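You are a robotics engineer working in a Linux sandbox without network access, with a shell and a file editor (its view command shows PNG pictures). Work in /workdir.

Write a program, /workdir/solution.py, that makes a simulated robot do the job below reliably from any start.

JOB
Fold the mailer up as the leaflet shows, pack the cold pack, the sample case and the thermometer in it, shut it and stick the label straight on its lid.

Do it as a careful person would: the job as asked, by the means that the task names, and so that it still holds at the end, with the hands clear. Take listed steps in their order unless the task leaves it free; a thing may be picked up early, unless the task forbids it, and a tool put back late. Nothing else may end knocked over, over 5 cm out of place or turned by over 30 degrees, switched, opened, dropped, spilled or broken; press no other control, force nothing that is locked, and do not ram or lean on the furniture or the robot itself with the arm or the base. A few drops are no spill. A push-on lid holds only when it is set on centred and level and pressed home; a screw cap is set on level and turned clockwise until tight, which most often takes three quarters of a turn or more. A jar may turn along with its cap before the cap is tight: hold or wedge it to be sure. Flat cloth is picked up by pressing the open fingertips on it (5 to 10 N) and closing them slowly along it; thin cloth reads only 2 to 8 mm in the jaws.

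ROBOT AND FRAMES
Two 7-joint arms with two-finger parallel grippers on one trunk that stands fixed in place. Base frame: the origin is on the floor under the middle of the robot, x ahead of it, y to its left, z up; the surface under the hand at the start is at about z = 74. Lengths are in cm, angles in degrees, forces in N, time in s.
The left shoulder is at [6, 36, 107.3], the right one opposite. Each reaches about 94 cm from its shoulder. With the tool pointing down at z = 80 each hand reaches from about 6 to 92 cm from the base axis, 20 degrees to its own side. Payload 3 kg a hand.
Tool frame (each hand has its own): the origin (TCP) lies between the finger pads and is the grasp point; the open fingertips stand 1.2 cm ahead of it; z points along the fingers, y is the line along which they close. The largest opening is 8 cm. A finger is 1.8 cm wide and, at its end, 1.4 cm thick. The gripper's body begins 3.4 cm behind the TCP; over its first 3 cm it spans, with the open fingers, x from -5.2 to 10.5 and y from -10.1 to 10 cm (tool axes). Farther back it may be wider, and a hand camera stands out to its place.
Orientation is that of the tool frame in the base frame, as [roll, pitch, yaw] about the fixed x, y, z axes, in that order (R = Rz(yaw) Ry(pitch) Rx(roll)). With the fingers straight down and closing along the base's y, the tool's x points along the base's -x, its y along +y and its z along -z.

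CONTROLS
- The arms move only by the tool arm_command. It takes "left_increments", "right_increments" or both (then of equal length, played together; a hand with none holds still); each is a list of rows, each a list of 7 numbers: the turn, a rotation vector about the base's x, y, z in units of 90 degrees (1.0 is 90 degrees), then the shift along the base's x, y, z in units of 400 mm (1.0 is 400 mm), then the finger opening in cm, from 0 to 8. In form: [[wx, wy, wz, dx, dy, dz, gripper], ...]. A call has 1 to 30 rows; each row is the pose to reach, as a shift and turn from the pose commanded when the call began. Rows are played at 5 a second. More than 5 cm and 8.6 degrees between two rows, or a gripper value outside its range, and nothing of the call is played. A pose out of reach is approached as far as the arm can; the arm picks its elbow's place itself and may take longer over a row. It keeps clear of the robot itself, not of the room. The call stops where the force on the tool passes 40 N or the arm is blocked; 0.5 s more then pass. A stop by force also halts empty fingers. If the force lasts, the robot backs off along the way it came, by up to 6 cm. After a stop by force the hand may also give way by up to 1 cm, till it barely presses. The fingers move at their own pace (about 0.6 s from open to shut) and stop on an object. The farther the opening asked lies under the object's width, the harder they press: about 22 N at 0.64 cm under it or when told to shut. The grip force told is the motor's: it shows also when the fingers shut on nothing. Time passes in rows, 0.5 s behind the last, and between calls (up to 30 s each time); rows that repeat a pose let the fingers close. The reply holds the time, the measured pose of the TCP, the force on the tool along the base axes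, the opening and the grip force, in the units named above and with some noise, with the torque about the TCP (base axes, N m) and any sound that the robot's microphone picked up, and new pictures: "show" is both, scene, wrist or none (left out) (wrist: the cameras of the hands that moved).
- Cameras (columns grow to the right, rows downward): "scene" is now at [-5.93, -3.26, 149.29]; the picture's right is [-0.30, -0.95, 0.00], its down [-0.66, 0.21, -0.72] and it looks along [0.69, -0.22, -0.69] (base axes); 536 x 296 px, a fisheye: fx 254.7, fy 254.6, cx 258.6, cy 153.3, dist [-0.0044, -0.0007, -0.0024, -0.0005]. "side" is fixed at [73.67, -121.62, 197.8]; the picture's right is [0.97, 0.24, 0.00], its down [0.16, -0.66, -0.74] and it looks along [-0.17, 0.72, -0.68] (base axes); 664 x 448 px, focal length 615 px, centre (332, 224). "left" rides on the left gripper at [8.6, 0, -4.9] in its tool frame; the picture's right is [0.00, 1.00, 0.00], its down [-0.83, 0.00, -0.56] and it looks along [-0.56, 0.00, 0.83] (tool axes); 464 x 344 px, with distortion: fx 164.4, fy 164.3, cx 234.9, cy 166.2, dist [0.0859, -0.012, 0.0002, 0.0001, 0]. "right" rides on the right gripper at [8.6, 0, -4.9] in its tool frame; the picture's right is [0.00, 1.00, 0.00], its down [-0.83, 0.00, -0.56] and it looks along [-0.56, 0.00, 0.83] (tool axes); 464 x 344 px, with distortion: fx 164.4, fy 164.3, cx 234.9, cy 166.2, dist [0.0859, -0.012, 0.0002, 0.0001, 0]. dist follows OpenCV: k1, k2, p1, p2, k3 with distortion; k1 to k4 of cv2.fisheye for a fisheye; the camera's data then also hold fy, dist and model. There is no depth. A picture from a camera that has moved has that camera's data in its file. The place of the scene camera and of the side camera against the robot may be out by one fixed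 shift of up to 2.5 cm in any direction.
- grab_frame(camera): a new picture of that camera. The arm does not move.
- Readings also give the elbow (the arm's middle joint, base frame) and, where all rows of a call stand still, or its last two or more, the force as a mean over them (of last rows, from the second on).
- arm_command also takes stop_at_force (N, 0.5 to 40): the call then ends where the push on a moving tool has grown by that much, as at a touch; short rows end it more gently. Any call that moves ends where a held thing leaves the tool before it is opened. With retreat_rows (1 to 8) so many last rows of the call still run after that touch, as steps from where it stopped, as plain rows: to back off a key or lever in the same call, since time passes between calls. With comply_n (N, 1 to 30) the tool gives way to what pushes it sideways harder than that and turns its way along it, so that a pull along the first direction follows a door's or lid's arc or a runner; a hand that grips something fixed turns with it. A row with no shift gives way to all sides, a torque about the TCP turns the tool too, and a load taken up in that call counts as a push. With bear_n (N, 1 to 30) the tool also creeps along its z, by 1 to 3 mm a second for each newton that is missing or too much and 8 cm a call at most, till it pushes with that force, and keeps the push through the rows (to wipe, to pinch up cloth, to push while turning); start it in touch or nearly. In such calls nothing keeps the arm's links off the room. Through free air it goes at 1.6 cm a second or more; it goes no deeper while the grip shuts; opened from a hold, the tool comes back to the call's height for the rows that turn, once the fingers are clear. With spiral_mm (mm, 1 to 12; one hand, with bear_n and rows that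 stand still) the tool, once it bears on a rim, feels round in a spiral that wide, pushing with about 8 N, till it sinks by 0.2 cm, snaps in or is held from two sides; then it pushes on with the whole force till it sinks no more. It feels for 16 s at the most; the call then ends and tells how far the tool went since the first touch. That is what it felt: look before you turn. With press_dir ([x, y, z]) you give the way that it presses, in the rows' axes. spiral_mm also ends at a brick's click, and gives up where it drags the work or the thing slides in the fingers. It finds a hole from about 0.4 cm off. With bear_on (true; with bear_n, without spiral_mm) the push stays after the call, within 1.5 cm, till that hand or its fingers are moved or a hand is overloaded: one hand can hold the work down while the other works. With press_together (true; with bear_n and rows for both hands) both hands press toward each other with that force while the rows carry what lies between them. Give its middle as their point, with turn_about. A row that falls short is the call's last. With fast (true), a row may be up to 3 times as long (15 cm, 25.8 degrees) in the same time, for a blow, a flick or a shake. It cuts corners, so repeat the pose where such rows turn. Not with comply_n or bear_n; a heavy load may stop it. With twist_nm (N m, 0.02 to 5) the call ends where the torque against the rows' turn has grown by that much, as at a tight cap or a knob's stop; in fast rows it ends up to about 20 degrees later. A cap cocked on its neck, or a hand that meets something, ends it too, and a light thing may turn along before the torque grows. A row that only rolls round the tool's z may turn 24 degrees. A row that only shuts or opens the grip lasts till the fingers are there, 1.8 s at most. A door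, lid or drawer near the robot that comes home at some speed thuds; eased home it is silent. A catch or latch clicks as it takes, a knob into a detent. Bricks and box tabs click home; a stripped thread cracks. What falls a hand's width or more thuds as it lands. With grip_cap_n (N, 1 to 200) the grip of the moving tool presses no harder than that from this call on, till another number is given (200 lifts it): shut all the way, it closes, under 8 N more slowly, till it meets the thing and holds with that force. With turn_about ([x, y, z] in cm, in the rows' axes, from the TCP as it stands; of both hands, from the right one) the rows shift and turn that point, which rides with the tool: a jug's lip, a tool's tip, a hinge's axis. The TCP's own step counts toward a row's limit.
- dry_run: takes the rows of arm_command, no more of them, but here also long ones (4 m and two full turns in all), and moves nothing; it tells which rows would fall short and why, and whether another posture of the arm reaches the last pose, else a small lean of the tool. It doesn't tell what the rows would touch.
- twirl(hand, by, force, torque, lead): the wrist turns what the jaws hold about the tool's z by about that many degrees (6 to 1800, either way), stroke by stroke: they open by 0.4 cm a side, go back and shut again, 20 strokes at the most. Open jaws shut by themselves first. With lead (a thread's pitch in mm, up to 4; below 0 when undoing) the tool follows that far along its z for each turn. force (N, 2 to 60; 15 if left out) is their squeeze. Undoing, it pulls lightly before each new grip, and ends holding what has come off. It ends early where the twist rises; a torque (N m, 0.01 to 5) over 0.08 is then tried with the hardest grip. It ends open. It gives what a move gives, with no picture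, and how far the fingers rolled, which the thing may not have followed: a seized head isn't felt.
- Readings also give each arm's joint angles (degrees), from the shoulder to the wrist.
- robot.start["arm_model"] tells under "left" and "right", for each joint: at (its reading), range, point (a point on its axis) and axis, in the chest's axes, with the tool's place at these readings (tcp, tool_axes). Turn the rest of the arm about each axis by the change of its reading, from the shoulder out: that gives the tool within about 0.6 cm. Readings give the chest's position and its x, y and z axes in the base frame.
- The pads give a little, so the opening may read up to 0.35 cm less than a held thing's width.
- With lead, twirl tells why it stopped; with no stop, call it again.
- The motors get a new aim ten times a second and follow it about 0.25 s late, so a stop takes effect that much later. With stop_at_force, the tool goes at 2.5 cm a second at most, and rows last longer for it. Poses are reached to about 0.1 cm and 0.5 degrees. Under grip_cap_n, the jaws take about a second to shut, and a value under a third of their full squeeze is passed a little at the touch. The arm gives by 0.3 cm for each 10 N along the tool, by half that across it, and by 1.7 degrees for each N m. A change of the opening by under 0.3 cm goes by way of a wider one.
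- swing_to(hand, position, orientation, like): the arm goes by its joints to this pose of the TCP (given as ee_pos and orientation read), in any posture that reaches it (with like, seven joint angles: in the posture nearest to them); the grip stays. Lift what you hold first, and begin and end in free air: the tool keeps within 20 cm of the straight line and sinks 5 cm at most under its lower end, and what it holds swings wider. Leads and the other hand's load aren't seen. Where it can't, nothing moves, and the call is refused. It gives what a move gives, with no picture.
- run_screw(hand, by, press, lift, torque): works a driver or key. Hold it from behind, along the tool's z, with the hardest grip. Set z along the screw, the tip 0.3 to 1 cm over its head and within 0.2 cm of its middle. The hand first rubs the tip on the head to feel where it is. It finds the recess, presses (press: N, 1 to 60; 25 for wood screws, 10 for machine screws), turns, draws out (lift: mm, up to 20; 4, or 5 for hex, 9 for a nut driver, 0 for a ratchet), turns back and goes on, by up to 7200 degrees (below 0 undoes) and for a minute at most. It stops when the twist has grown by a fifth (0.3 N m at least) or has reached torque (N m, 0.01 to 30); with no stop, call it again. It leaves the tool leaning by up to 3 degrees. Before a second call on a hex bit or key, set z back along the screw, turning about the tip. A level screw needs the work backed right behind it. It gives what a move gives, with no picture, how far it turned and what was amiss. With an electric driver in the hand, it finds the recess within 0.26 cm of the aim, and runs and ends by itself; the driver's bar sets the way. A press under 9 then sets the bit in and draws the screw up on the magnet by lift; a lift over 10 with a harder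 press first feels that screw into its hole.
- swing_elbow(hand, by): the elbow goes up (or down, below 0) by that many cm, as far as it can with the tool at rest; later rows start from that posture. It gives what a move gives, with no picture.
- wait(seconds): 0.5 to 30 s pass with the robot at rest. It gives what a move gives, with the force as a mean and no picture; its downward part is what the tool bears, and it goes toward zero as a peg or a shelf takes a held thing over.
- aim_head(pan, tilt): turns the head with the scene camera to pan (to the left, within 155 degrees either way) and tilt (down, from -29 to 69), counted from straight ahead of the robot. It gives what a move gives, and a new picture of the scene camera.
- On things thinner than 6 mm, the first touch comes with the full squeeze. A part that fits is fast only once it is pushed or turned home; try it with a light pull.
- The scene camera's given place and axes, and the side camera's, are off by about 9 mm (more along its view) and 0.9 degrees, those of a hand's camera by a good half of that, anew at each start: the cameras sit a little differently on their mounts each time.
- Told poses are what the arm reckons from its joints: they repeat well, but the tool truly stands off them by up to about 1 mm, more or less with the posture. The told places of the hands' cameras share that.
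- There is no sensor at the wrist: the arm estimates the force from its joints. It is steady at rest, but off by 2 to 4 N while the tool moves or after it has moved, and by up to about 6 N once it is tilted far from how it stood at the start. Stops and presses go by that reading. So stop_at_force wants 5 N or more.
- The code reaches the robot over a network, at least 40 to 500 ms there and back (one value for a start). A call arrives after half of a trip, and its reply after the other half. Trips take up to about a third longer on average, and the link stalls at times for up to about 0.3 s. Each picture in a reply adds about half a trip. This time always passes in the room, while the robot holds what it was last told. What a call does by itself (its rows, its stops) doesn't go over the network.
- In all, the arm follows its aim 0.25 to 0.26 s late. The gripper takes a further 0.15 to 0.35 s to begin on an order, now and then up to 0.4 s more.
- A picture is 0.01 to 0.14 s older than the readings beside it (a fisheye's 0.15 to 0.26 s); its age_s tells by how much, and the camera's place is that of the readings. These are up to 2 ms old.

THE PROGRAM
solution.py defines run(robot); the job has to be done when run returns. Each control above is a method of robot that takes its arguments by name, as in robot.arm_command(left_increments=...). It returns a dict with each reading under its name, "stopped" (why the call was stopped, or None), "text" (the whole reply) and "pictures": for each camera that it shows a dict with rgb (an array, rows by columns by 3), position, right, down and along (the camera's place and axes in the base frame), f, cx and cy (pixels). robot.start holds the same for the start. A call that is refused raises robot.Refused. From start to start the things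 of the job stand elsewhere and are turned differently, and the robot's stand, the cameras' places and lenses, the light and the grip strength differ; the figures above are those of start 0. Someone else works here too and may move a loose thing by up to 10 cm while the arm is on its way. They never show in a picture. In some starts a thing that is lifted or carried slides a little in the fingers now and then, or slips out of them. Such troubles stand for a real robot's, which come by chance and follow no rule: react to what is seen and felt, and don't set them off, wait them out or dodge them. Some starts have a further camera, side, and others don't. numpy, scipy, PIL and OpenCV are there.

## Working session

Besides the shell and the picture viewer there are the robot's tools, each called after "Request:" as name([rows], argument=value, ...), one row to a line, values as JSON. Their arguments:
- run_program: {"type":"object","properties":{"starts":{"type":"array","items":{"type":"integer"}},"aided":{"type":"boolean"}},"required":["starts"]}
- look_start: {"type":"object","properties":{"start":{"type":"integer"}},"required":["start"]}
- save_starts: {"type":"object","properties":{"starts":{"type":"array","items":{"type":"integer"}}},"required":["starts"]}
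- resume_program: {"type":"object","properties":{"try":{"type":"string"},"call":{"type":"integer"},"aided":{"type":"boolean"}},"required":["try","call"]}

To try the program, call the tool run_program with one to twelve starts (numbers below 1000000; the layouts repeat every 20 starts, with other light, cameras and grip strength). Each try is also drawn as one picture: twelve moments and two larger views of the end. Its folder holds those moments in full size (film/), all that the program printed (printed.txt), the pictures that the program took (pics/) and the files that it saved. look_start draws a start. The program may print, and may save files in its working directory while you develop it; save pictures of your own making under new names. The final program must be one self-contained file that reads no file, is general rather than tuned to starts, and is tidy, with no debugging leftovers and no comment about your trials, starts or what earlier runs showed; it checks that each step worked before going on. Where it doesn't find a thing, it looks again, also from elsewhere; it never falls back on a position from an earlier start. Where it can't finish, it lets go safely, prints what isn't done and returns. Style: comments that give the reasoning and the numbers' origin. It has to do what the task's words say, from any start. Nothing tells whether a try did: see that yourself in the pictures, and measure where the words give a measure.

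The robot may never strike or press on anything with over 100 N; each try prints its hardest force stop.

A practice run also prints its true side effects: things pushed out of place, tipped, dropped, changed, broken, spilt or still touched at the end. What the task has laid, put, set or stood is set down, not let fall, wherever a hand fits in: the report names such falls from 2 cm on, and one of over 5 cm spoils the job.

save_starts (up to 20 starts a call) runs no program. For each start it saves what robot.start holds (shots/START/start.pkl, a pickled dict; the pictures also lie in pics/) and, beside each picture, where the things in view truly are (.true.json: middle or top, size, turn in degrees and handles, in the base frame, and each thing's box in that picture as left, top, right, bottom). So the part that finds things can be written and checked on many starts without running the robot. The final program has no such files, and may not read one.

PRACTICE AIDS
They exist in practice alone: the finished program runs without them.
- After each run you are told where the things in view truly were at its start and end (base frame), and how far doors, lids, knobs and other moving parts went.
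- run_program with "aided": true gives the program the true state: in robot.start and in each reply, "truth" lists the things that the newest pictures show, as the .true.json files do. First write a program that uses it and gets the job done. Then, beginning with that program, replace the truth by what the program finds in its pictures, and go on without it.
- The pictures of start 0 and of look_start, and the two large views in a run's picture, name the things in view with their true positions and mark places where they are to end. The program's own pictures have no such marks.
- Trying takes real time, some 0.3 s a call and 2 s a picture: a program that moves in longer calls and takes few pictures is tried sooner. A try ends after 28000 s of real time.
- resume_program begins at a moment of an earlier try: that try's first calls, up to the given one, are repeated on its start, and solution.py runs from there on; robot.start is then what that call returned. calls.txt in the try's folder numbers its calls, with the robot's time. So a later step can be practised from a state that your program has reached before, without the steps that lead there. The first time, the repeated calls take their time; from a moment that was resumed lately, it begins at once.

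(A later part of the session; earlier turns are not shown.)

```bash
cd /workdir/src; cat p3_rig.py p4_scene.py
```

```text
# ---------------------------------------------------------------------------------------- arms

class Rig:
    """Moves the hands to absolute poses; the robot itself only takes steps from its last aim."""

    def __init__(self, robot):
        self.robot = robot
        self.reading = robot.start
        self.model = robot.start['arm_model']
        self.mount = {hand: np.zeros(6) for hand in HANDS}   # each camera's error, once measured
        self.cast = {hand: np.zeros(3) for hand in HANDS}    # the table top's tints in each camera
        self.aim = {hand: self.pose(hand) for hand in HANDS}
        self.clicks = 0

    def pose(self, hand):
        R = Rotation.from_euler('xyz', self.reading[hand + '_orientation'], degrees=True).as_matrix()
        return Pose(self.reading[hand + '_ee_pos'] + TIP * R[:, 2], R, self.opening(hand))

    def opening(self, hand):
        return self.reading[hand + '_opening']

    def force(self, hand):
        return np.array(self.reading[hand + '_contact_force'])

    def joints(self, hand):
        return np.array(self.reading[hand + '_joint angles'])

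    def forward(self, hand, joints):
        """The fingertips' place, the tool axes and a point on each joint, by the arm's model."""
        model = self.model[hand]
        R, shift, points = np.eye(3), np.array(self.reading['chest position']), []
        for point, axis, angle in zip(np.array(model['point']), model['axis'], joints - model['at']):
            points.append(R @ point + shift)
            R = R @ rot(axis, angle)
            shift = points[-1] - R @ point
        R, tcp = R @ np.transpose(model['tool_axes']), R @ model['tcp'] + shift
        return tcp + TIP * R[:, 2], R, np.array(points)

    def shape(self):
        """Blocks round both hands and forearms, which hide things from the cameras."""
        blocks = []
        for hand in HANDS:
            pose, joints = self.pose(hand), self.forward(hand, self.joints(hand))[2]
            blocks += [pose.tip + block @ pose.R.T for block in hand_shape(pose.grip)]
            line = [pose.tip - 18 * pose.R[:, 2], *joints[:2:-1]]
            ball = 7.5 * np.r_[np.eye(3), -np.eye(3)]
            blocks += [np.r_[a + ball, b + ball] for a, b in zip(line, line[1:])]
        return blocks

    def solve(self, hand, pose, seed):
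        """Joint angles for a pose, near the seed with the elbow up, and how far they miss it."""
        low, high = np.transpose(self.model[hand]['range'])
        seed = np.clip(seed, low + 1, high - 1)

        def miss(joints):
            tip, R, _ = self.forward(hand, joints)
            return np.r_[tip - pose.tip, 0.2 * turn_between(R, pose.R),
                         0.0003 * (joints - seed), 0.003 * joints[2]]
        found = least_squares(miss, seed, bounds=(low, high), max_nfev=60)
        return found.x, np.linalg.norm(found.fun[:6])

    def posture(self, hand, pose):
        """The easiest joint angles for a pose, and their strain: over 100 is hardly reachable."""
        low, high = np.transpose(self.model[hand]['range'])
        found = []
        for wrist in (-160, -45, 70):
            joints, miss = self.solve(hand, pose, [20, 10, 0, 115, 0, 55, wrist])
            cramp = np.maximum(0, 20 - np.minimum(joints - low, high - joints)).sum()
            found.append((joints, 200 * miss + 3 * cramp + abs(joints[2]) + 0.1 * abs(joints[4])))
        return min(found, key=lambda option: option[1])

    def sync(self, hand):
        self.aim[hand] = self.pose(hand)._replace(grip=self.aim[hand].grip)

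    def rows(self, ways, step, turn):
        """Cuts the hands' ways into rows of at most `step` cm and `turn` degrees, kept in time."""
        count = max(map(len, ways.values()))
        ways = {h: [self.aim[h]] + way + way[-1:] * (count - len(way)) for h, way in ways.items()}
        rows = []
        for i in range(count):
            legs = {h: (way[i], way[i + 1], turn_between(way[i].R, way[i + 1].R))
                    for h, way in ways.items()}
            parts = int(np.ceil(max(max(np.linalg.norm(b.tip - a.tip) / step,
                                        np.linalg.norm(w) / turn, 1) for a, b, w in legs.values())))
            for k in np.arange(1, parts + 1) / parts:
                rows.append({h: Pose(a.tip + k * (b.tip - a.tip),
                                     Rotation.from_rotvec(k * w, degrees=True).as_matrix() @ a.R, b.grip)
                             for h, (a, b, w) in legs.items()})
        return rows

    def play(self, rows, **options):
        """One call of the robot. Returns why it stopped, if it did."""
        for hand in rows[0]:
            start = self.aim[hand]
            options[hand + '_increments'] = [
                [*turn_between(start.R, p.R) / 90,
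                 *(p.tip - start.tip - TIP * (p.R - start.R)[:, 2]) / 40, float(np.clip(p.grip, 0, 8))]
                for p in (row[hand] for row in rows)]
        self.reading = self.robot.arm_command(**options)
        self.aim.update(rows[-1])
        self.clicks += self.reading['text'].count('click')
        if self.reading['stopped']:
            for hand in HANDS:   # a stop makes both arms aim where they stand
                self.sync(hand)
        return self.reading['stopped']

    def together(self, ways, step=4.0, turn=8.0, rest=0):
        """Moves hands through lists of poses, then lets them rest for some rows."""
        rows = self.rows(ways, step, turn)
        rows += rows[-1:] * rest
        aims, restarts = dict(self.aim), 0
        while rows:
            call = rows[:30]
            stopped = self.play(call)
            # Card that turns between the fingers reads as a lost load, and card that slips under
            # a resting hand as a knock. Go on from there, and give that hand its push back.
            harmless = stopped and ('left the tool' in stopped or
                                    any(f'({hand} hand)' in stopped for hand in HANDS if hand not in ways))
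            if harmless and restarts < 4:
                restarts += 1
                rows = [{**aims, **row} for row in rows[np.argmin([self.distance(row) for row in call]):]]
                continue
            if stopped:
                raise Failed('the arm stopped: ' + stopped)
            if 'out of reach' in self.reading['text']:
                short = self.distance(call[-1])
                for hand in ways:
                    if f'{hand} hand out of reach' in self.reading['text']:
                        self.sync(hand)
                if short > 1:
                    raise Failed('a pose is out of reach')
            rows = rows[30:]

    def distance(self, row):
        """How far the hands are from a row; 5 degrees count as 1 cm."""
        return max(np.linalg.norm(p.tip - self.pose(h).tip)
                   + np.linalg.norm(turn_between(p.R, self.pose(h).R)) / 5 for h, p in row.items())

    def move(self, hand, *poses, **pace):
        self.together({hand: list(poses)}, **pace)

    def shift(self, hand, by, **pace):
        self.move(hand, self.aim[hand]._replace(tip=self.aim[hand].tip + by), **pace)

    def rise(self, hand, height):
        self.shift(hand, Z * max(0, TABLE_Z + height - self.aim[hand].tip[2]))

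    def draw_back(self, hand, by):
        self.shift(hand, -by * self.aim[hand].R[:, 2])

    def grip(self, hand, opening):
        self.move(hand, self.aim[hand]._replace(grip=opening), rest=3)
        return self.opening(hand)

    def touch(self, hand, depth, force=5):
        """Lowers the hand till it feels a force; returns the fingertips' height, or None."""
        down = self.aim[hand]._replace(tip=self.aim[hand].tip - depth * Z)
        rows = self.rows({hand: [down]}, 0.08, 8)   # a stop comes 0.25 s late: 1 mm at this pace
        for i in range(0, len(rows), 30):
            if self.play(rows[i:i + 30], stop_at_force=force):
                return self.pose(hand).tip[2] - TABLE_Z
        return None

    def trim(self, hand, pose):
        """Moves to a pose and takes out the millimetre by which the arm may miss it."""
        self.move(hand, pose, step=0.15)
        for _ in range(2):
            error = pose.tip - self.pose(hand).tip
            if abs(error[2]) > 0.025 or np.linalg.norm(error) > 0.07:
                self.shift(hand, error, step=0.15)

    def press(self, hand, pose, force):
        """Sets the fingers down on card that lies about 0.4 cm under a pose, and pushes on it."""
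        self.move(hand, pose._replace(tip=pose.tip + 6 * Z), pose)
        free = self.force(hand)
        if self.touch(hand, 1.5) is None:
            raise Failed('the fingers met nothing')
        for share in (0.5, 0.9, 1):   # arm and card give 0.45 cm for 10 N; any side push is let out
            self.shift(hand, 0.045 * (self.force(hand) - free - share * force * Z), step=0.15)

    def swing(self, hand, pose):
        """Goes through free air by the joints, which also puts the elbow back up."""
        joints = self.posture(hand, pose)[0]
        self.reading = self.robot.swing_to(
            hand=hand, position=(pose.tip - TIP * pose.R[:, 2]).tolist(), like=joints.tolist(),
            orientation=Rotation.from_matrix(pose.R).as_euler('xyz', degrees=True).tolist())
        self.aim[hand] = pose._replace(grip=self.aim[hand].grip)
        if self.reading['stopped']:
            self.sync(hand)
            raise Failed('the arm stopped: ' + self.reading['stopped'])

    def home(self, hand):
        """Parks a hand on its own side, above the raised lid's height, with its elbow up."""
        aim, side = self.aim[hand], -SIGN[hand]
        self.move(hand, aim._replace(tip=BASE.point([50, side * min(side * aim.tip[1] + 8, 31), 28])))
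        self.swing(hand, BASE.pose([47, 31 * side, 28], axes(180), aim.grip))

    def look(self, hand):
        self.reading = {**self.reading, **self.robot.grab_frame(camera=hand)}
        return View(self.reading['pictures'][hand], hand, self)

    def look_at(self, hand, target, azimuth, pitch, distance):
        """Takes a picture of a point. The camera looks straight down at a pitch of 34 degrees."""
        R = axes(azimuth, azimuth + 180, pitch)
        camera = target - distance * R @ CAMERA_ALONG
        tip = camera - R @ (CAMERA_AT - TIP * Z)
        # With the wrist under 38 cm from the shoulder, the elbow would swing back toward the wall.
        ahead, aside, _ = tip - 22 * R[:, 2] - self.model[hand]['point'][0]
        tip[0] += max(0, np.sqrt(max(0, 38 ** 2 - aside ** 2)) - ahead)
        pose = Pose(tip, R, 8)   # open fingers hide least
        if np.linalg.norm(turn_between(self.aim[hand].R, R)) > 75 or abs(self.joints(hand)[2]) > 15:
            self.swing(hand, pose)
        self.move(hand, pose, rest=3 if self.opening(hand) < 7.5 else 1)
        return self.look(hand)



# ------------------------------------------------------------------------------- what is where

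GRID = np.stack(np.meshgrid(np.arange(10., 95), np.arange(-60., 65), TABLE_Z, indexing='ij'), -1)[:, :, 0]
GRID_X, GRID_Y = GRID[..., 0], GRID[..., 1]
WORK_PLACE = np.array([48, -3, -90])   # both arms reach the mailer well here, with its front to them

# What the card and the hands sweep in each step (mailer's frame), from their sizes and poses.
FLAPS = [rect(-23.5, 23.5, -6.4, 6.4), rect(-16, 16, -9, 17)]
FLAT = [rect(-23.5, 23.5, -6.4, 6.4), rect(-16, 16, -12.7, 23), rect(-9, 9, 23, 31)]
ROOM = {'front wall': [rect(-4, 4, -20.5, 0)],
        'back wall': FLAT + [rect(-23.5, 23.5, 0, 14)],
        'left flap': FLAPS + [rect(-43, 0, -8, 4)],
        'right ears': FLAPS + [rect(0, 29, -17, 0), rect(0, 32, 0, 20)],
        'left roll': FLAPS + [rect(-42, 27, -6, 6)],
        'right flap': [rect(0, 30, -13, 17), rect(0, 36, -9, 5)],
        'box': [rect(-47, 14, -8, 17)]}


def from_above(views, material, height=0):
    """A material's mean rating at each centimetre of a level plane."""
    total, count = 0, 0.1
    for view in views:
        pixels = view.project(GRID + height * Z)
        total = total + sample(view.rating[material] * view.clear, pixels)
        count = count + sample(view.clear, pixels)
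    return total / count


def peak(image, width):
    """Where a grid's mean over a square of this width stands out most, and that mean."""
    mean, surround = (cv2.blur(image.astype(np.float32), (k, k)).ravel() for k in (width, width + 10))
    best = np.argmax(mean - surround / 2)
    return GRID.reshape(-1, 3)[best] * [1, 1, 0], mean[best]


def distance_to(points, frame, rects):
    """How far each point lies outside some rectangles, seen from above; below 0 inside one."""
    local, rects = frame.local(points)[..., None, :2], np.array(rects)
    outside = np.maximum(rects[:, 0] - local, local - rects[:, 2])
    return (np.linalg.norm(np.maximum(outside, 0), axis=-1) + np.minimum(outside.max(-1), 0)).min(-1)


def footprint(name):
    return [block_shape(ITEMS[name])[0][:4, :2]]


def apart(a, b, period=360):
    """How much two frames differ; 5 degrees count as 1 cm."""
    return np.linalg.norm(a.origin - b.origin) + abs(wrap(a.yaw - b.yaw, period)) / 5


def fit_block(view, material, size, frame, reach):
    """The frame of a block that lies within reach of where it is expected, and how well it fits."""
    shape, z = block_shape(size), frame.origin[2]
    place = search(view, material, shape, around(frame.place(), reach, 2, range(-90, 90, 30)), z, 1)
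    place, share = fit_outline([view], material, lambda place: [view.pixels(shape, Frame(*place, z))],
                               place, np.array([1, 1, 10]), (5, 4, 3))
    return Frame(*place, z), share


class Scene:
    """What the pictures have shown of the table and the things on it."""

    def __init__(self, rig):
        self.rig = rig
        self.edge = self.leaflet = None   # x of the table's front edge and of the leaflet's foot
        self.wall = self.leaflet_end = None   # y of the room's wall and of the leaflet's left end
        self.box = self.label = None
        self.folds = {name: 0.0 for name in PANELS if name != 'floor'}
        self.items = {}                   # those that still lie on the table

    def calibrate(self, hand):
        """Finds the flat blank, and from four sights of it how the camera sits on its mount."""
        rig, s, blank = self.rig, SIGN[hand], mailer_shape({})
        overview = rig.look_at(hand, BASE.point([48, -10 * s, 0]), 180, 30, 48)
        tints = sample(overview.tints(), overview.project(GRID))[(abs(GRID_X - 52) < 13) & (abs(GRID_Y) < 40)]
        green = (abs(tints[:, 0] + 0.085) < 0.165) & (tints[:, 1] > -0.1)
        if not green.any():
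            raise Failed('the table top is not in sight')
        rig.cast[hand] = np.median(tints[green], 0)
        overview.set_cast(rig.cast[hand])
        place = search(overview, 'card', blank, around([45, 0, 0], 15, 5, range(0, 360, 20)))
        views = [overview] + [rig.look_at(hand, Frame(*place).point(6 * Y), 180 + s * turn, pitch, 35)
                              for turn, pitch in ((-40, 10), (90, 15), (160, 5))]
        rig.home(hand)

        def draw(values):
            for view in views:
                view.set_mount(values[3:])
            return [view.pixels(blank, Frame(*values[:3])) for view in views]
        spread = np.array([3, 3, 5, 0.5, 0.5, 0.5, 0.6, 0.6, 0.6])   # the mount's is in the task's text
        values, share = fit_outline(views, 'card', draw, np.r_[place, np.zeros(6)], spread, (12, 9, 6, 4, 3))
        if share < 0.8:
            raise Failed('the flat mailer is not clearly in sight')
        self.box, rig.mount[hand] = Frame(*values[:3]), values[3:]
        return views

    def survey(self):
        for hand in HANDS:
            self.rig.home(hand)
        views = self.calibrate('right') + self.calibrate('left')
        views.append(self.rig.look_at('left', BASE.point([46, 30, 0]), 180, 30, 42))
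        top = (from_above(views, 'table') > 0.5).astype(np.uint8)
        top = cv2.morphologyEx(top, cv2.MORPH_OPEN, np.ones((5, 5))) > 0
        self.edge = np.quantile(np.where(top, GRID_X, 99).min(0)[top.any(0)], 0.3) - 0.5
        self.wall = np.median(np.where(top, GRID_Y, -99).max(1)[top.any(1)]) + 0.5
        paper = (from_above(views, 'item') > 0.4) & (GRID_X > self.edge + 40)
        self.leaflet = np.quantile(np.where(paper, GRID_X, 99).min(0)[abs(GRID_Y[0]) < 13], 0.3) - 0.5
        past_foot = (abs(GRID_X - self.leaflet - 4) < 2) & (GRID_Y > 0)
        self.leaflet_end = np.where(top & past_foot, GRID_Y, self.wall).min()
        for name in ITEMS:
            self.find_item(name, views)
        self.find_label(views)
        for hand in HANDS:
            self.rig.home(hand)

    def table_top(self, margin):
        """The grid's part that is this far from the table's edge, the wall and the leaflet."""
        beside = (GRID_Y > self.leaflet_end + margin) & (GRID_X < self.leaflet + 12 - margin)
        return ((GRID_X > self.edge + margin) & (GRID_Y < self.wall - margin)
                & (beside | (GRID_X < self.leaflet - margin)))

    def find_item(self, name, views=()):
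        """Searches the table for an item, in given pictures and then in new ones from other places."""
        free = self.table_top(2) & (GRID_Y > self.box.origin[1] - 12)
        for other, frame in self.items.items():
            if other != name:
                free &= distance_to(GRID, frame, footprint(other)) > 1
        for spot in [None] * bool(views) + [(46, 30), (38, 36), (60, 28), (46, 5)]:
            if spot:
                views = [self.rig.look_at('left', BASE.point([*spot, 0]), 180, 30, 38)]
            place, rating = peak(from_above(views, name, ITEMS[name][2]) * free, 3)
            view = max(views, key=lambda view: view.cover('item', block_shape((3, 3, 2)), Frame(*place)))
            frame, share = fit_block(view, 'item', ITEMS[name], Frame(*place), 2)
            if rating > 0.5 and share > 0.5:
                self.items[name] = frame
                return
        raise Failed(f'the {name} is not in sight')

    def see_item(self, name, view):
        frame, share = fit_block(view, 'item', ITEMS[name], self.items[name], 2)
        if share > 0.5:
            self.items[name] = frame
        else:
            self.find_item(name)

    def find_label(self, views):
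        """The label is the white patch over the dark feeder; its free end points away from that."""
        feeder = from_above(views, 'feeder') * (GRID_X > self.edge + 2) * (abs(GRID_Y + 32) < 20)
        place, _ = peak(feeder, 11)
        near = np.hypot(GRID_X - place[0], GRID_Y - place[1]) < 13
        place, _ = peak(from_above(views, 'paper', LABEL_Z - TABLE_Z) * near, 7)
        self.label = Frame(*place, LABEL_Z)
        view = self.see_label()
        turned = Frame(*self.label.place() + [0, 0, 180], LABEL_Z)
        self.label = max(self.label, turned, key=lambda frame: view.cover('feeder', [slab(FEEDER, 0)], frame))

    def see_label(self):
        for azimuth, pitch, distance in ((180, 30, 24), (225, 15, 28), (150, 10, 32)):
            view = self.rig.look_at('right', self.label.origin, azimuth, pitch, distance)
            frame, share = fit_block(view, 'paper', LABEL, self.label, 4)
            if share > 0.7:
                self.label = frame
                return view
        raise Failed('the label is not in sight on its feeder')

    def fit_box(self, view, place, unsure):
        """Fits the mailer's place and all its folds; the unsure ones may be far off."""
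        folds = dict(self.folds)
        for name in unsure:
            folds[name] += max(range(-120, 21, 10), key=lambda by: view.cover(
                'card', mailer_shape({**folds, name: folds[name] + by}), Frame(*place)) - 0.3 * abs(by)
                if folds[name] + by > -10 else -np.inf)

        def draw(values):
            return [view.pixels(mailer_shape(dict(zip(folds, values[3:]))), Frame(*values[:3]))]
        spread = np.array([1, 1, 3] + [10 if name in unsure else 3 for name in folds])
        return fit_outline([view], 'card', draw, [*place, *folds.values()], spread)

    def see_box(self, view, *unsure):
        values, share = self.fit_box(view, self.box.place(), unsure)
        if share < 0.9:   # someone may have moved it
            place = search(view, 'card', mailer_shape(self.folds), around(self.box.place(), 10, 5, (-25, 0, 25)))
            values, share = max((values, share), self.fit_box(view, place, unsure), key=lambda fit: fit[1])
        if share > 0.8:
            self.box, self.folds = Frame(*values[:3]), dict(zip(self.folds, values[3:]))
        return share > 0.8

    def crowding(self, place, rects):
        """By how much the rectangles would come nearer than 1.5 cm to what stands on the table."""
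        frame = Frame(*place)
        corners = frame.point(slab(np.concatenate(rects), 0))
        rim = np.concatenate([np.linspace(a, b, 5) for a, b in zip(FEEDER, np.roll(FEEDER, 1, 0))])
        gaps = [distance_to(self.label.point(slab(rim, 0)), frame, rects).min(),
                self.leaflet - corners[:, 0].max(), self.wall - corners[:, 1].max(),
                frame.point(3 * Y)[0] - self.edge - 10]   # its weight stays well on the table
        return np.maximum(0, 1.5 - np.array(gaps)).sum()

    def roomy(self, place, rects, reach):
        return min(around(place, reach, 1, [0]),
                   key=lambda near: 20 * self.crowding(near, rects) + np.linalg.norm((near - place) * [2, 1, 0]))

    def way(self, start, step):
        """Places that lead the mailer to one with room for a step; none if it has room already."""
        start = np.r_[start[:2], wrap(start[2] + 130) - 130]   # the way round that the wrist allows
        goal = self.roomy(WORK_PLACE, ROOM[step], 22)
        if self.crowding(start, ROOM[step]) < 0.5 and np.all(abs(start - goal) < [4, 5, 5]):
            return []
        places = [start]
        for left in range(int(np.max(abs(goal - start) / [3, 3, 8])) + 1, 1, -1):
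            places.append(self.roomy(places[-1] + (goal - places[-1]) / left,
                                     FLAT if step == 'back wall' else FLAPS, 6 * (step != 'box')))
        return places[1:] + [goal]
```

```bash
cd /workdir/src; cat p5_poses.py p6_fold.py
```

```text
# ------------------------------------------------------------------ where the hands meet the card
# Fingertips and card grip each other too well to slide, so each pose follows one spot of a panel
# round its crease. The hands' turns and leans keep their wide bodies off the lid and each other.

def front_pose(box, side, angle, grip=0, height=3.55):
    """Pinching the front wall near one end, where it leaves room for the other hand."""
    return box.pose([7 * SIGN[side], -HALF_DEPTH - height * cosd(angle), CARD / 2 + height * sind(angle)],
                    rot(X, 90 - angle) @ mirrored(side, 0, 0, 8), grip)


def side_pose(box, hand, grip=0, back=0):
    """Pinching a locked side wall, ahead of where the lid's wing comes down."""
    R = axes(-90, -90, 10)
    return box.pose([9.97 * SIGN[hand], -3.6, 4.4] - back * R[:, 2], R, grip)


# (wall, is it upright): the opening, then rows of the ear's angle and the hand's axes there.
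# Opened wide, one finger pushes while the hand's body stays away from the lid.
EAR_HANDS = {
    ('front', False): (0, [(0, -20, -40, 18), (40, -20, -20, 16), (90, -20, 0, 10), (130, -20, 0, 8)]),
    ('back', False): (8, [(40, -52, -45, 23), (90, -62, -45, 23), (130, -75, -45, 20)]),
    ('front', True): (8, [(40, -70, -20, 14), (90, -75, -10, 12), (130, -85, 20, 10), (170, -85, 50, 12)]),
    ('back', True): (8, [(40, -52, -45, 23), (90, -62, -50, 23), (130, -80, -65, 24), (170, -102, -78, 24)])}


def ear_pose(box, hand, wall, slope, angle, gap=0, out=0, up=0):
    """A finger behind an ear, 4.6 cm from its crease, on a wall that stands at this slope."""
    s, end, upright = SIGN[hand], 1 if wall == 'back' else -1, slope > 80
    grip, table = EAR_HANDS[wall, upright]
    angles, *columns = zip(*table)
    R = mirrored(hand, *(np.interp(angle, angles, column) for column in columns))
    height = 3.55
    if wall == 'back' and not upright:   # that wall leans far back, and gives way to the push
        slope -= np.interp(angle, [110, 170], [0, 9])
        height = np.interp(angle, [0, 40, 90], [4.7, 3.9, 3.5])
    inward = np.array([0, -end * sind(slope), cosd(slope)])
    normal, along = inward * cosd(angle) - s * X * sind(angle), s * X * cosd(angle) + inward * sind(angle)
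    half = FINGER / 2 if grip else FINGER
    stand_off = (slab(rect(-HALF_WIDTH, HALF_WIDTH, -half, half), -1.7) @ R.T @ normal).max()
    crease = [(10 + out) * s, end * (HALF_DEPTH + height * cosd(slope)), CARD / 2 + up + height * sind(slope)]
    finger = crease + 4.6 * along - (stand_off + CARD / 2 + gap) * normal
    return box.pose(finger - s * (grip / 2 + FINGER - half) * R[:, 1], R, grip)


def both_ears_pose(box, hand, slope, up=0):
    """A fingertip on the cut corner of each of two ears that are folded in by 68 degrees."""
    inward, height = 4.75 * sind(68), 5.25
    return box.pose([SIGN[hand] * (10 + 4.75 * cosd(68)), height * cosd(slope) + inward * (1 - sind(slope)),
                     CARD / 2 + height * sind(slope) + inward * cosd(slope) + up],
                    mirrored(hand, -14, 0, 30), 1.2)


def flap_point(outer, inner, along):
    """(u, z) on the outside of a side's inner wall, with its two walls at these slopes."""
    crease = [10.3, CARD / 2] + 6.33 * unit(outer) + 0.67 * unit((outer + inner) / 2)
    return crease + along * unit(inner) + CARD / 2 * unit(inner - 90)


def scoop_pose(box, hand, outer, inner, out=0, up=0, v=-4.5, overlap=1.7):
    """The end of a side flap lying on the pad of the lower finger of a leaning, open hand."""
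    lean = 35
    u, z = flap_point(outer, inner, 6.3) - overlap * unit(max(inner, 90 - lean)) - 4 * unit(-lean)
    return box.pose([(u + out) * SIGN[hand], v, z + up], mirrored(hand, -90, 0, lean), 8)


def roll_pose(box, hand, outer, inner, lean, along, out=0, up=0):
    """One finger rolls the inner wall over; from half way on the other one backs the outer wall."""
    over = flap_point(outer, inner, along - FINGER)
    grip = 4 if inner < 160 else (10.45 - over[0]) / cosd(lean)
    if inner < 90 - lean:      # the flap's end lies on the finger's back
        pad = flap_point(outer, inner, 6.2) - (6.2 - along) * unit(90 - lean) + FINGER * unit(-lean)
    elif inner < 180 - lean:   # the tip's outer edge pushes
        pad = flap_point(outer, inner, along) + FINGER * unit(-lean)
    else:                      # its inner edge pushes
        pad = over
    u, z = pad + grip / 2 * unit(-lean)
    return box.pose([(u + out) * SIGN[hand], 0, z + up], mirrored(hand, -90, 0, lean), grip)


# The slopes of the outer and inner wall, the hand's lean and the fingertip's place on the wall.
ROLL = [(45, 65, 30, 4.8), (55, 90, 35, 4.4), (75, 120, 35, 4.4), (88, 145, 35, 4.4), (90, 165, 35, 4.4),
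        (90, 180, 35, 4.4), (90, 200, 28, 4.4), (90, 215, 12, 5), (90, 225, 4, 5.5), (90, 238, 0, 5.7)]


def lid_edge_pose(box, hand, u, v, grip):
    """A nearly level hand astride the side of the open lid; v counts from the lid's plane."""
    return box.hinged(HALF_DEPTH, -2).pose([u * SIGN[hand], HALF_DEPTH + v, 13.25],
                                           mirrored(hand, 180, 0, 76), grip)


def wing_pose(box, hand, angle, gap=0, out=0):
    """The front finger pushes a wing round; past 90 degrees the other one backs the lid."""
    lever = 4.5 if angle <= 90 else 3.1
    u, v = [9.37, 0] + lever * unit(-angle) + CARD / 2 * unit(90 - angle)
    pad = v + gap + FINGER * (angle <= 90) - np.interp(angle, [0, 15, 90], [0, 1.1, 0])
    grip = 4 if angle <= 90 else 0.5 - pad
    return lid_edge_pose(box, hand, u + out, pad + grip / 2, grip)


def tuck_point(lid, tuck, along, off=0):
    """(v, z) on the tuck, with the lid open by one angle and the tuck folded by the other."""
    return [6.62, 6.45] + LID * unit(180 - lid) + along * unit(180 - lid + tuck) + off * unit(90 - lid + tuck)


def tuck_pinch_pose(box, lid, tuck, grip=0, along=1.7):
    return box.pose([5, *tuck_point(lid, tuck, along)], rot(X, 90 - lid + tuck) @ axes(0), grip)


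def tuck_push_pose(box, lid, tuck, gap=0):
    """The back of the left hand's finger on the tuck: first on its edge, then on its face."""
    slope = lid - tuck
    forward, outward = np.interp(slope, [-80, -20], [14, 0]), np.interp(slope, [-45, -10], [20, 0])
    if slope > 0:
        v, z = tuck_point(lid, tuck, TUCK, CARD / 2) + [0.45, gap]
    else:
        v, z = tuck_point(lid, tuck, 4, CARD / 2 + gap) - FINGER * unit(forward)
    return box.pose([0, v, z + HALF_WIDTH * sind(outward)], rot(X, forward) @ axes(180, 180, outward))


# ------------------------------------------------------------------------------------- folding
# Measured on the card: a crease bent to some angle springs back to 0.58 * (angle - 14), so each
# panel is bent well past where it has to stay. The mailer weighs 2 N and a crease takes about
# 5 N, so one hand always holds the mailer while the other one folds.

FRONT_PEAK = 122   # bent farther, the pinching hand's body would meet the floor


class Folder(Scene):
    """Turns the flat blank into an open box."""

    def __init__(self, rig):
        super().__init__(rig)
        self.holder = None   # the hand that pinches the mailer

    def watch(self, hand, *unsure):
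        """Looks at the mailer from above that hand's side; if that is no good, from elsewhere."""
        s, held = SIGN[hand], self.box
        for azimuth, pitch, distance in ((115, -15, 36), (100, -5, 42), (140, -5, 42)):
            view = self.rig.look_at(hand, self.box.point([0, 2, 4]) - 3 * s * Y, -s * azimuth, pitch, distance)
            if self.see_box(view, *unsure):
                break
        else:
            raise Failed('the mailer is not clearly in sight')
        if self.holder:   # a pinch places it more exactly than a picture does
            if apart(held, self.box) > 1.2:
                raise Failed('the mailer has slipped in the fingers')
            self.box = held

    def check(self, hand, **least):
        """Makes sure that creases have kept at least these angles."""
        least = {name.replace('_', ' '): angle for name, angle in least.items()}
        self.watch(hand, *least)
        for name, angle in least.items():
            if self.folds[name] < angle:
                raise Failed(f'the {name} panel stands at {self.folds[name]:.0f} degrees only')

    def approach(self, hand, hover):
        """Brings a hand to hover(box); the other camera checks that the mailer is still there."""
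        self.watch(OTHER[hand])
        for _ in range(3):
            box = self.box
            self.rig.move(hand, hover(box))
            self.watch(OTHER[hand])
            if apart(box, self.box) < 1.5:
                return self.box
        raise Failed('the mailer does not lie still')

    def pinch(self, hand, pose, thickness):
        self.rig.grip(hand, 0)
        self.rig.move(hand, pose, step=0.3)
        if abs(self.rig.opening(hand) - thickness) > 0.15:
            raise Failed(f'the fingers hold {self.rig.opening(hand)} cm, not the wall')
        self.let_go()
        self.holder = hand

    def take_front(self, hand, side=None):
        """Pinches the front wall, taking over from the other hand if that one holds it."""
        if self.holder == hand:
            return
        rig, side = self.rig, side or hand
        rig.swing(hand, front_pose(self.box, side, 80, 0, 17))
        if not self.holder:
            self.approach(hand, lambda box: front_pose(box, side, 75, 8, 10))
        rest = self.folds['front']
        angle = rest if self.holder else np.clip(rest + 5, 68, 90)

        def at(*args):
            return front_pose(self.box, side, *args)
        slant = 2.7 * sind(angle - rest)   # 2.7 cm of the wall lie aslant in the jaws
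        astride = Pose(at(rest).tip - slant / 2 * self.box.R[:, 1], at(angle).R, 4 + slant)
        rig.move(hand, astride._replace(tip=astride.tip - 5 * astride.R[:, 2]), astride)
        rig.grip(hand, max(slant, 1))
        if rest < 58 and self.folds['back'] < 30:
            # A wall that leans so far is caught too high up. It is creased till it rests at about
            # the jaws' own slope, and then they slide down it.
            rig.move(hand, at(angle, 0, 4.2), step=0.3, rest=2)
            rig.move(hand, *[at(a, 0, 4.2) for a in (85, 105, FRONT_PEAK, 105, 85, angle)], turn=4)
            rig.grip(hand, 0.9)
            rig.move(hand, at(angle, 0.9, 3.4), step=0.2)
        self.pinch(hand, at(angle), CARD)
        self.folds['front'] = angle

    def let_go(self):
        if self.holder:
            hand, self.holder = self.holder, None
            self.rig.grip(hand, 4)
            self.rig.draw_back(hand, 6)
            self.rig.rise(hand, 16)

    def tilt_front(self, angle):
        self.rig.move(self.holder, front_pose(self.box, self.holder, angle, 0, 3.5), turn=4)
        self.folds['front'] = angle

    def carry(self, places):
        """Slides the pinched mailer along some places, with the pinched end just off the table."""
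        if not places:
            return
        grasp = self.rig.aim[self.holder]
        tip, R = self.box.local(grasp.tip), self.box.R.T @ grasp.R
        frames = [self.box] + [Frame(*place) for place in places]
        self.rig.home(OTHER[self.holder])
        self.box = frames[-1]
        self.rig.move(self.holder, *[frame.pose(tip + 0.45 * Z, R) for frame in frames],
                      self.box.pose(tip, R), step=0.8, turn=2.5)

    def hold_for(self, hand, step):
        """Has a hand hold the mailer by its front wall where there is room for a step."""
        self.take_front(hand)
        self.carry(self.way(self.box.place(), step))
        self.watch(OTHER[hand])

    def drag_blank(self):
        """Draws the flat blank along under a fingertip till there is room before its front wall."""
        for _ in range(6):
            if self.crowding(self.box.place(), ROOM['front wall']) < 1:
                return
            R = axes(180, -90, 15)
            box = self.approach('right', lambda box: Pose(box.point([0, 5, 5]), R, 0))
            stroke = 2 * (self.roomy(box.place(), ROOM['front wall'], 12) - box.place())   # half is slip
            stroke *= min(1, 8 / (np.linalg.norm(stroke) + 0.01))
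            self.rig.press('right', Pose(box.point([0, 5, 1.1]) - stroke / 4, R, 0), 3)
            self.rig.shift('right', stroke, step=0.3)
            self.rig.rise('right', 12)
            self.box = Frame(*box.place() + stroke / 2)
            self.watch('left')
        raise Failed('there is no room before the front wall')

    def lift_front_wall(self):
        """The back of a finger, just clear of the table, pushes on the wall's edge and rubs it up."""
        rig = self.rig
        self.drag_blank()
        lifter = 'left' if self.box.R[1, 1] < -0.7 else 'right'
        side = 'right' if self.box.R[1, 0] * SIGN[lifter] < 0 else 'left'   # its camera points outward
        s, R = SIGN[side], rot(X, -3) @ mirrored(side, 0)   # the finger's pushing edge is its lowest
        rig.swing(lifter, self.box.pose([8 * s, -13, 16], R))
        box = self.approach(lifter, lambda box: box.pose([2.4 * s, -14, 6], R))

        def finger(v, z):   # as it rises, it leans away from the other hand
            return box.pose([2.4 * s, v - FINGER, z], rot(Y, s * np.interp(z, [1, 5], [0, 6])) @ R)

        def stroke(first, last, z, push):
            """Tells whether the wall still bore on the finger at the end."""
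            rig.trim(lifter, finger(-13.2, z))
            free = rig.force(lifter)

            def bears(force):
                return (free - rig.force(lifter)) @ box.R[:, 1] > force
            for v in np.arange(-12.5, -10.3, 0.15):
                rig.move(lifter, finger(v, z), step=0.1)
                if bears(push):
                    break
            arc = [finger(v + 6.15 * (cosd(first) - cosd(a)), z + 6.1 * (sind(a) - sind(first)))
                   for a in np.linspace(first, last, 12)]
            rig.move(lifter, *arc[1:], step=0.3)
            held = bears(4)
            rig.move(lifter, *arc[-2:1:-2], finger(-13.4, z + 1))
            return held
        # The edge is 3 mm high, so the table's height is felt: beside the wall, or else on the floor.
        on_table = finger(-13.2, 0).tip[0] > self.edge + 1
        if not on_table:
            rig.move(lifter, finger(-3.2, 6))
        rig.move(lifter, finger(-13.2, 0.6) if on_table else finger(-3.2, 0.9))
        felt = rig.touch(lifter, 1.2)
        if felt is None:
            raise Failed('the fingers did not meet the table')
        if not on_table:
            rig.move(lifter, finger(-3.2, 4), finger(-13.2, 4))
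        rig.move(lifter, finger(-13.2, felt + 0.3))
        leaning = rot(X, -13) @ mirrored(side, 180, 180, 28)
        rig.swing(OTHER[lifter], box.pose([-12 * s, 3, 16], leaning))
        rig.press(OTHER[lifter], box.pose([-2.6 * s, 1.5, low_corner(leaning) + 0.7], leaning), 20)
        # At first the finger has only the edge's 3 mm to hold on to. A short stroke leaves the
        # wall at 12 degrees, so that the finger reaches under the edge for the long one.
        for push in (8, 6, 9):
            if stroke(0, 40, felt + 0.02 - CARD * (not on_table), push):
                break
        stroke(12, 88, 0.5, 6)
        rig.rise(lifter, 10)
        rig.rise(OTHER[lifter], 14)
        rig.home(OTHER[lifter])
        self.folds['front'] = 40
        self.check(OTHER[lifter], front=28)
        if lifter == 'left':
            rig.home(lifter)

    def fold_back_wall(self):
        """With the lid held down, the floor is swung up and over by its front wall, and back."""
        rig = self.rig
        if abs(wrap(self.box.yaw - WORK_PLACE[2])) > 140:   # too far round for one turn of the wrist
            self.take_front('right', 'left')
            self.carry([place for place in self.way(self.box.place(), 'back wall') if place[2] < -170])
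            self.let_go()
            self.folds['front'] = 62
        self.hold_for('right', 'back wall')
        box, leaning = self.box, rot(X, -10) @ axes(180, 180, 25)
        rig.press('left', box.pose([-4, 18.5, low_corner(leaning) + 0.7], leaning), 11)

        def stand(*angles):
            rig.move('right', *[front_pose(box.hinged(HALF_DEPTH, -a, CARD / 2), 'right',
                                           np.interp(a, [0, 30, 80, 137], [75, 60, 10, -22]))
                                for a in np.linspace(*angles)])
        stand(0, 102, 21)   # past upright, the floor's foot no longer slides away
        rig.move('left', box.pose([-5, 19.5, 4], leaning), box.pose([-27, 21, 15], axes(180, 180, 10)))
        stand(102, 138, 8)
        stand(138, 0, 26)
        for angle in (100, FRONT_PEAK, 100, 80):   # the front wall was bent back on the way: crease it again
            self.tilt_front(angle)
        rig.move('left', box.pose([-26, 0, 20], axes(180, 180, 10)))
        self.folds['back'] = 60
        self.check('left', back=48)

    def fold_ears(self, hand, peak_angle, upright=False):
        """Bends both ears of one side in; 130 degrees leave them at 68, and 170 at 88."""
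        self.tilt_front(90 if upright else 70)
        for wall in ('front', 'back'):
            name, slope = f'{hand} {wall} ear', 88 if upright else min(self.folds[wall], 75)

            def at(*args):
                return ear_pose(self.box, hand, wall, slope, *args)
            if upright:
                way_in = [at(55, 0.5, 6, 9), at(55, 0.5, 4, 4), at(55, 0.5)]
            elif wall == 'back':   # from the side, under the leaning lid
                way_in = [at(0, 1, 7, 11), at(0, 1.3, 5, 5), at(0, 1.3, 2.5, 0.6), at(0, 1.3, 0, 0.4)]
            else:
                way_in = [at(0, 1, 0, 11), at(0, 1)]
            self.rig.move(hand, *way_in)
            self.rig.move(hand, *map(at, np.linspace(55 * upright, peak_angle, 18)), step=1)
            end = 75 if upright else 60
            self.rig.move(hand, *map(at, np.linspace(peak_angle - 10, end, 7)), at(end, 0, 3, 2), at(end, 0, 7, 8))
            self.folds[name] = 0.58 * (peak_angle - 14)
        self.rig.move(hand, self.box.pose([24 * SIGN[hand], -5, 18], mirrored(hand, -40)))
        self.check(hand, **{f'{hand}_{wall}_ear': self.folds[name] - 12 for wall in ('front', 'back')})

    def scoop_flap(self, hand, front):
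        """The holder tips the mailer back, a finger gets under the side flap and creases it up."""
        rig, box, holder = self.rig, self.box, self.holder

        def tipped(*angles):
            return [front_pose(box.hinged(HALF_DEPTH, -a), holder, front, 0, 3.6 if a else 3.5) for a in angles]

        def at(*args, **kwargs):
            return scoop_pose(box, hand, *args, **kwargs)
        self.tilt_front(front)
        rig.move(hand, at(0, 0, 2.6, 14))
        rig.move(holder, *tipped(7, 14, 21))
        rig.move(hand, at(0, 0, 2.6, 6, -3.8), at(0, 0, 1, 3.3, -3.8), at(0, 0, -0.1, 3.3, -3.8), step=1.5)
        rig.together({holder: tipped(14, 7, 0), hand: [at(13, 17, v=-4.2), at(13, 20), at(13, 24)]}, step=0.7)
        rig.move(hand, *[at(*slopes, overlap=2.2) for slopes in
                         ((25, 45), (40, 65), (55, 85), (72, 108), (86, 125))], step=1)
        rig.move(hand, at(60, 90), at(45, 60), at(35, 40), at(35, 40, 3), at(35, 40, 3, 7))
        self.folds.update({f'{hand} outer': 35, f'{hand} top': 5})
        self.check(hand, **{f'{hand}_outer': 24})

    def roll_flap(self, hand):
        """Rolls the inner wall over the ears and pinches both walls till its tabs click home."""
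        rig, box, s = self.rig, self.box, SIGN[hand]
        rig.move(hand, roll_pose(box, hand, 40, 45, 25, 4.8, 3, 7), roll_pose(box, hand, 40, 45, 25, 4.8, 2))
        rig.move(hand, *[roll_pose(box, hand, *stage) for stage in ROLL[:4]], step=0.6, turn=3)
        if not self.holder:   # pushed past upright, the end walls would get under the side's top
            rig.shift(OTHER[hand], 0.45 * Z, step=0.15)
        rig.move(hand, *[roll_pose(box, hand, *stage) for stage in ROLL[4:]], step=0.6, turn=3)
        z = box.local(rig.pose(hand).tip)[2]
        both_tabs = rig.clicks + 2
        rig.move(hand, box.pose([9.3 * s, 0, z], axes(-90), 2.3), rest=3)
        if not self.holder:   # the ears are caught now
            rig.draw_back(OTHER[hand], 12)
        rig.move(hand, box.pose([9.5 * s, 0, z], axes(-90)), rest=3)

        def rock(*leans):
            for lean in leans:
                if rig.clicks < both_tabs:
                    rig.move(hand, box.pose([(10.45 - rig.opening(hand) / 2) * s, 0, z + 0.1],
                                            mirrored(hand, -90, 0, lean)), turn=1, rest=1)
        rock(4, 8, 4, 0)   # leaning outward, the jaws lift the tabs over the floor
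        if rig.opening(hand) > 1.1:   # two walls and an ear are 0.9 cm
            rock(6, 12, 6, 0)
        rock(-3, -6)       # leaning inward, they start the tabs in their slots
        for height, grip in itertools.product((1.95, 1.7, 1.45, 1.3), (1.4, 0)):
            if rig.clicks < both_tabs:   # the hand's body meets the wall's top at 2.2 and presses them home
                rig.grip(hand, grip)
                rig.move(hand, box.pose([9.95 * s, 0, height], axes(-90), grip), step=0.2, turn=2)
        rig.grip(hand, 3)
        rig.rise(hand, 12)
        if rig.clicks < both_tabs:
            self.folds.update({f'{hand} top': 46, f'{hand} inner': 60})
            raise Failed(f'the tabs of the {hand} wall have not clicked')
        self.folds.update({f'{hand} outer': 90, f'{hand} top': 83, f'{hand} inner': 97, 'back': 87,
                           'front': 86, f'{hand} front ear': 90, f'{hand} back ear': 90})

    def fold_left_ears(self):
        self.hold_for('right', 'left flap')
        self.fold_ears('left', 170)

    def raise_left_flap(self):
        self.hold_for('right', 'left flap')
        self.scoop_flap('left', 80)

    def bend_right_ears(self):
        """Only part of the way in, where a push on their corners stands both walls up."""
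        self.hold_for('left', 'right ears')
        self.fold_ears('right', 130)

    def lock_left_side(self):
        """The flap only goes over the ears with both walls upright: the right hand keeps them so."""
        self.hold_for('left', 'left roll')
        self.tilt_front(90)
        rig, box, slope = self.rig, self.box, self.folds['back']
        rig.move('right', *[both_ears_pose(box, 'right', slope, up) for up in (9, 0.8)], rest=2)
        rig.move('right', *[both_ears_pose(box, 'right', a, -0.1) for a in (slope, 70, 78, 84, 89)], step=0.25)
        rig.move('right', both_ears_pose(box, 'right', 90, -0.5), step=0.1)
        self.let_go()
        self.folds['back'] = 90
        self.check('left', back=80, front=78, left_outer=28)
        self.roll_flap('left')
        self.check('left', left_outer=80, back=78)

    def fold_right_ears(self):
        self.hold_for('left', 'right flap')
        self.fold_ears('right', 171, upright=True)

    def raise_right_flap(self):
        self.hold_for('left', 'right flap')
        self.scoop_flap('right', 90)

    def lock_right_side(self):
        self.hold_for('left', 'right flap')
        self.tilt_front(88)
        self.roll_flap('right')
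        self.carry(self.way(self.box.place(), 'box'))
        self.let_go()
        self.check('right', right_outer=80)
```

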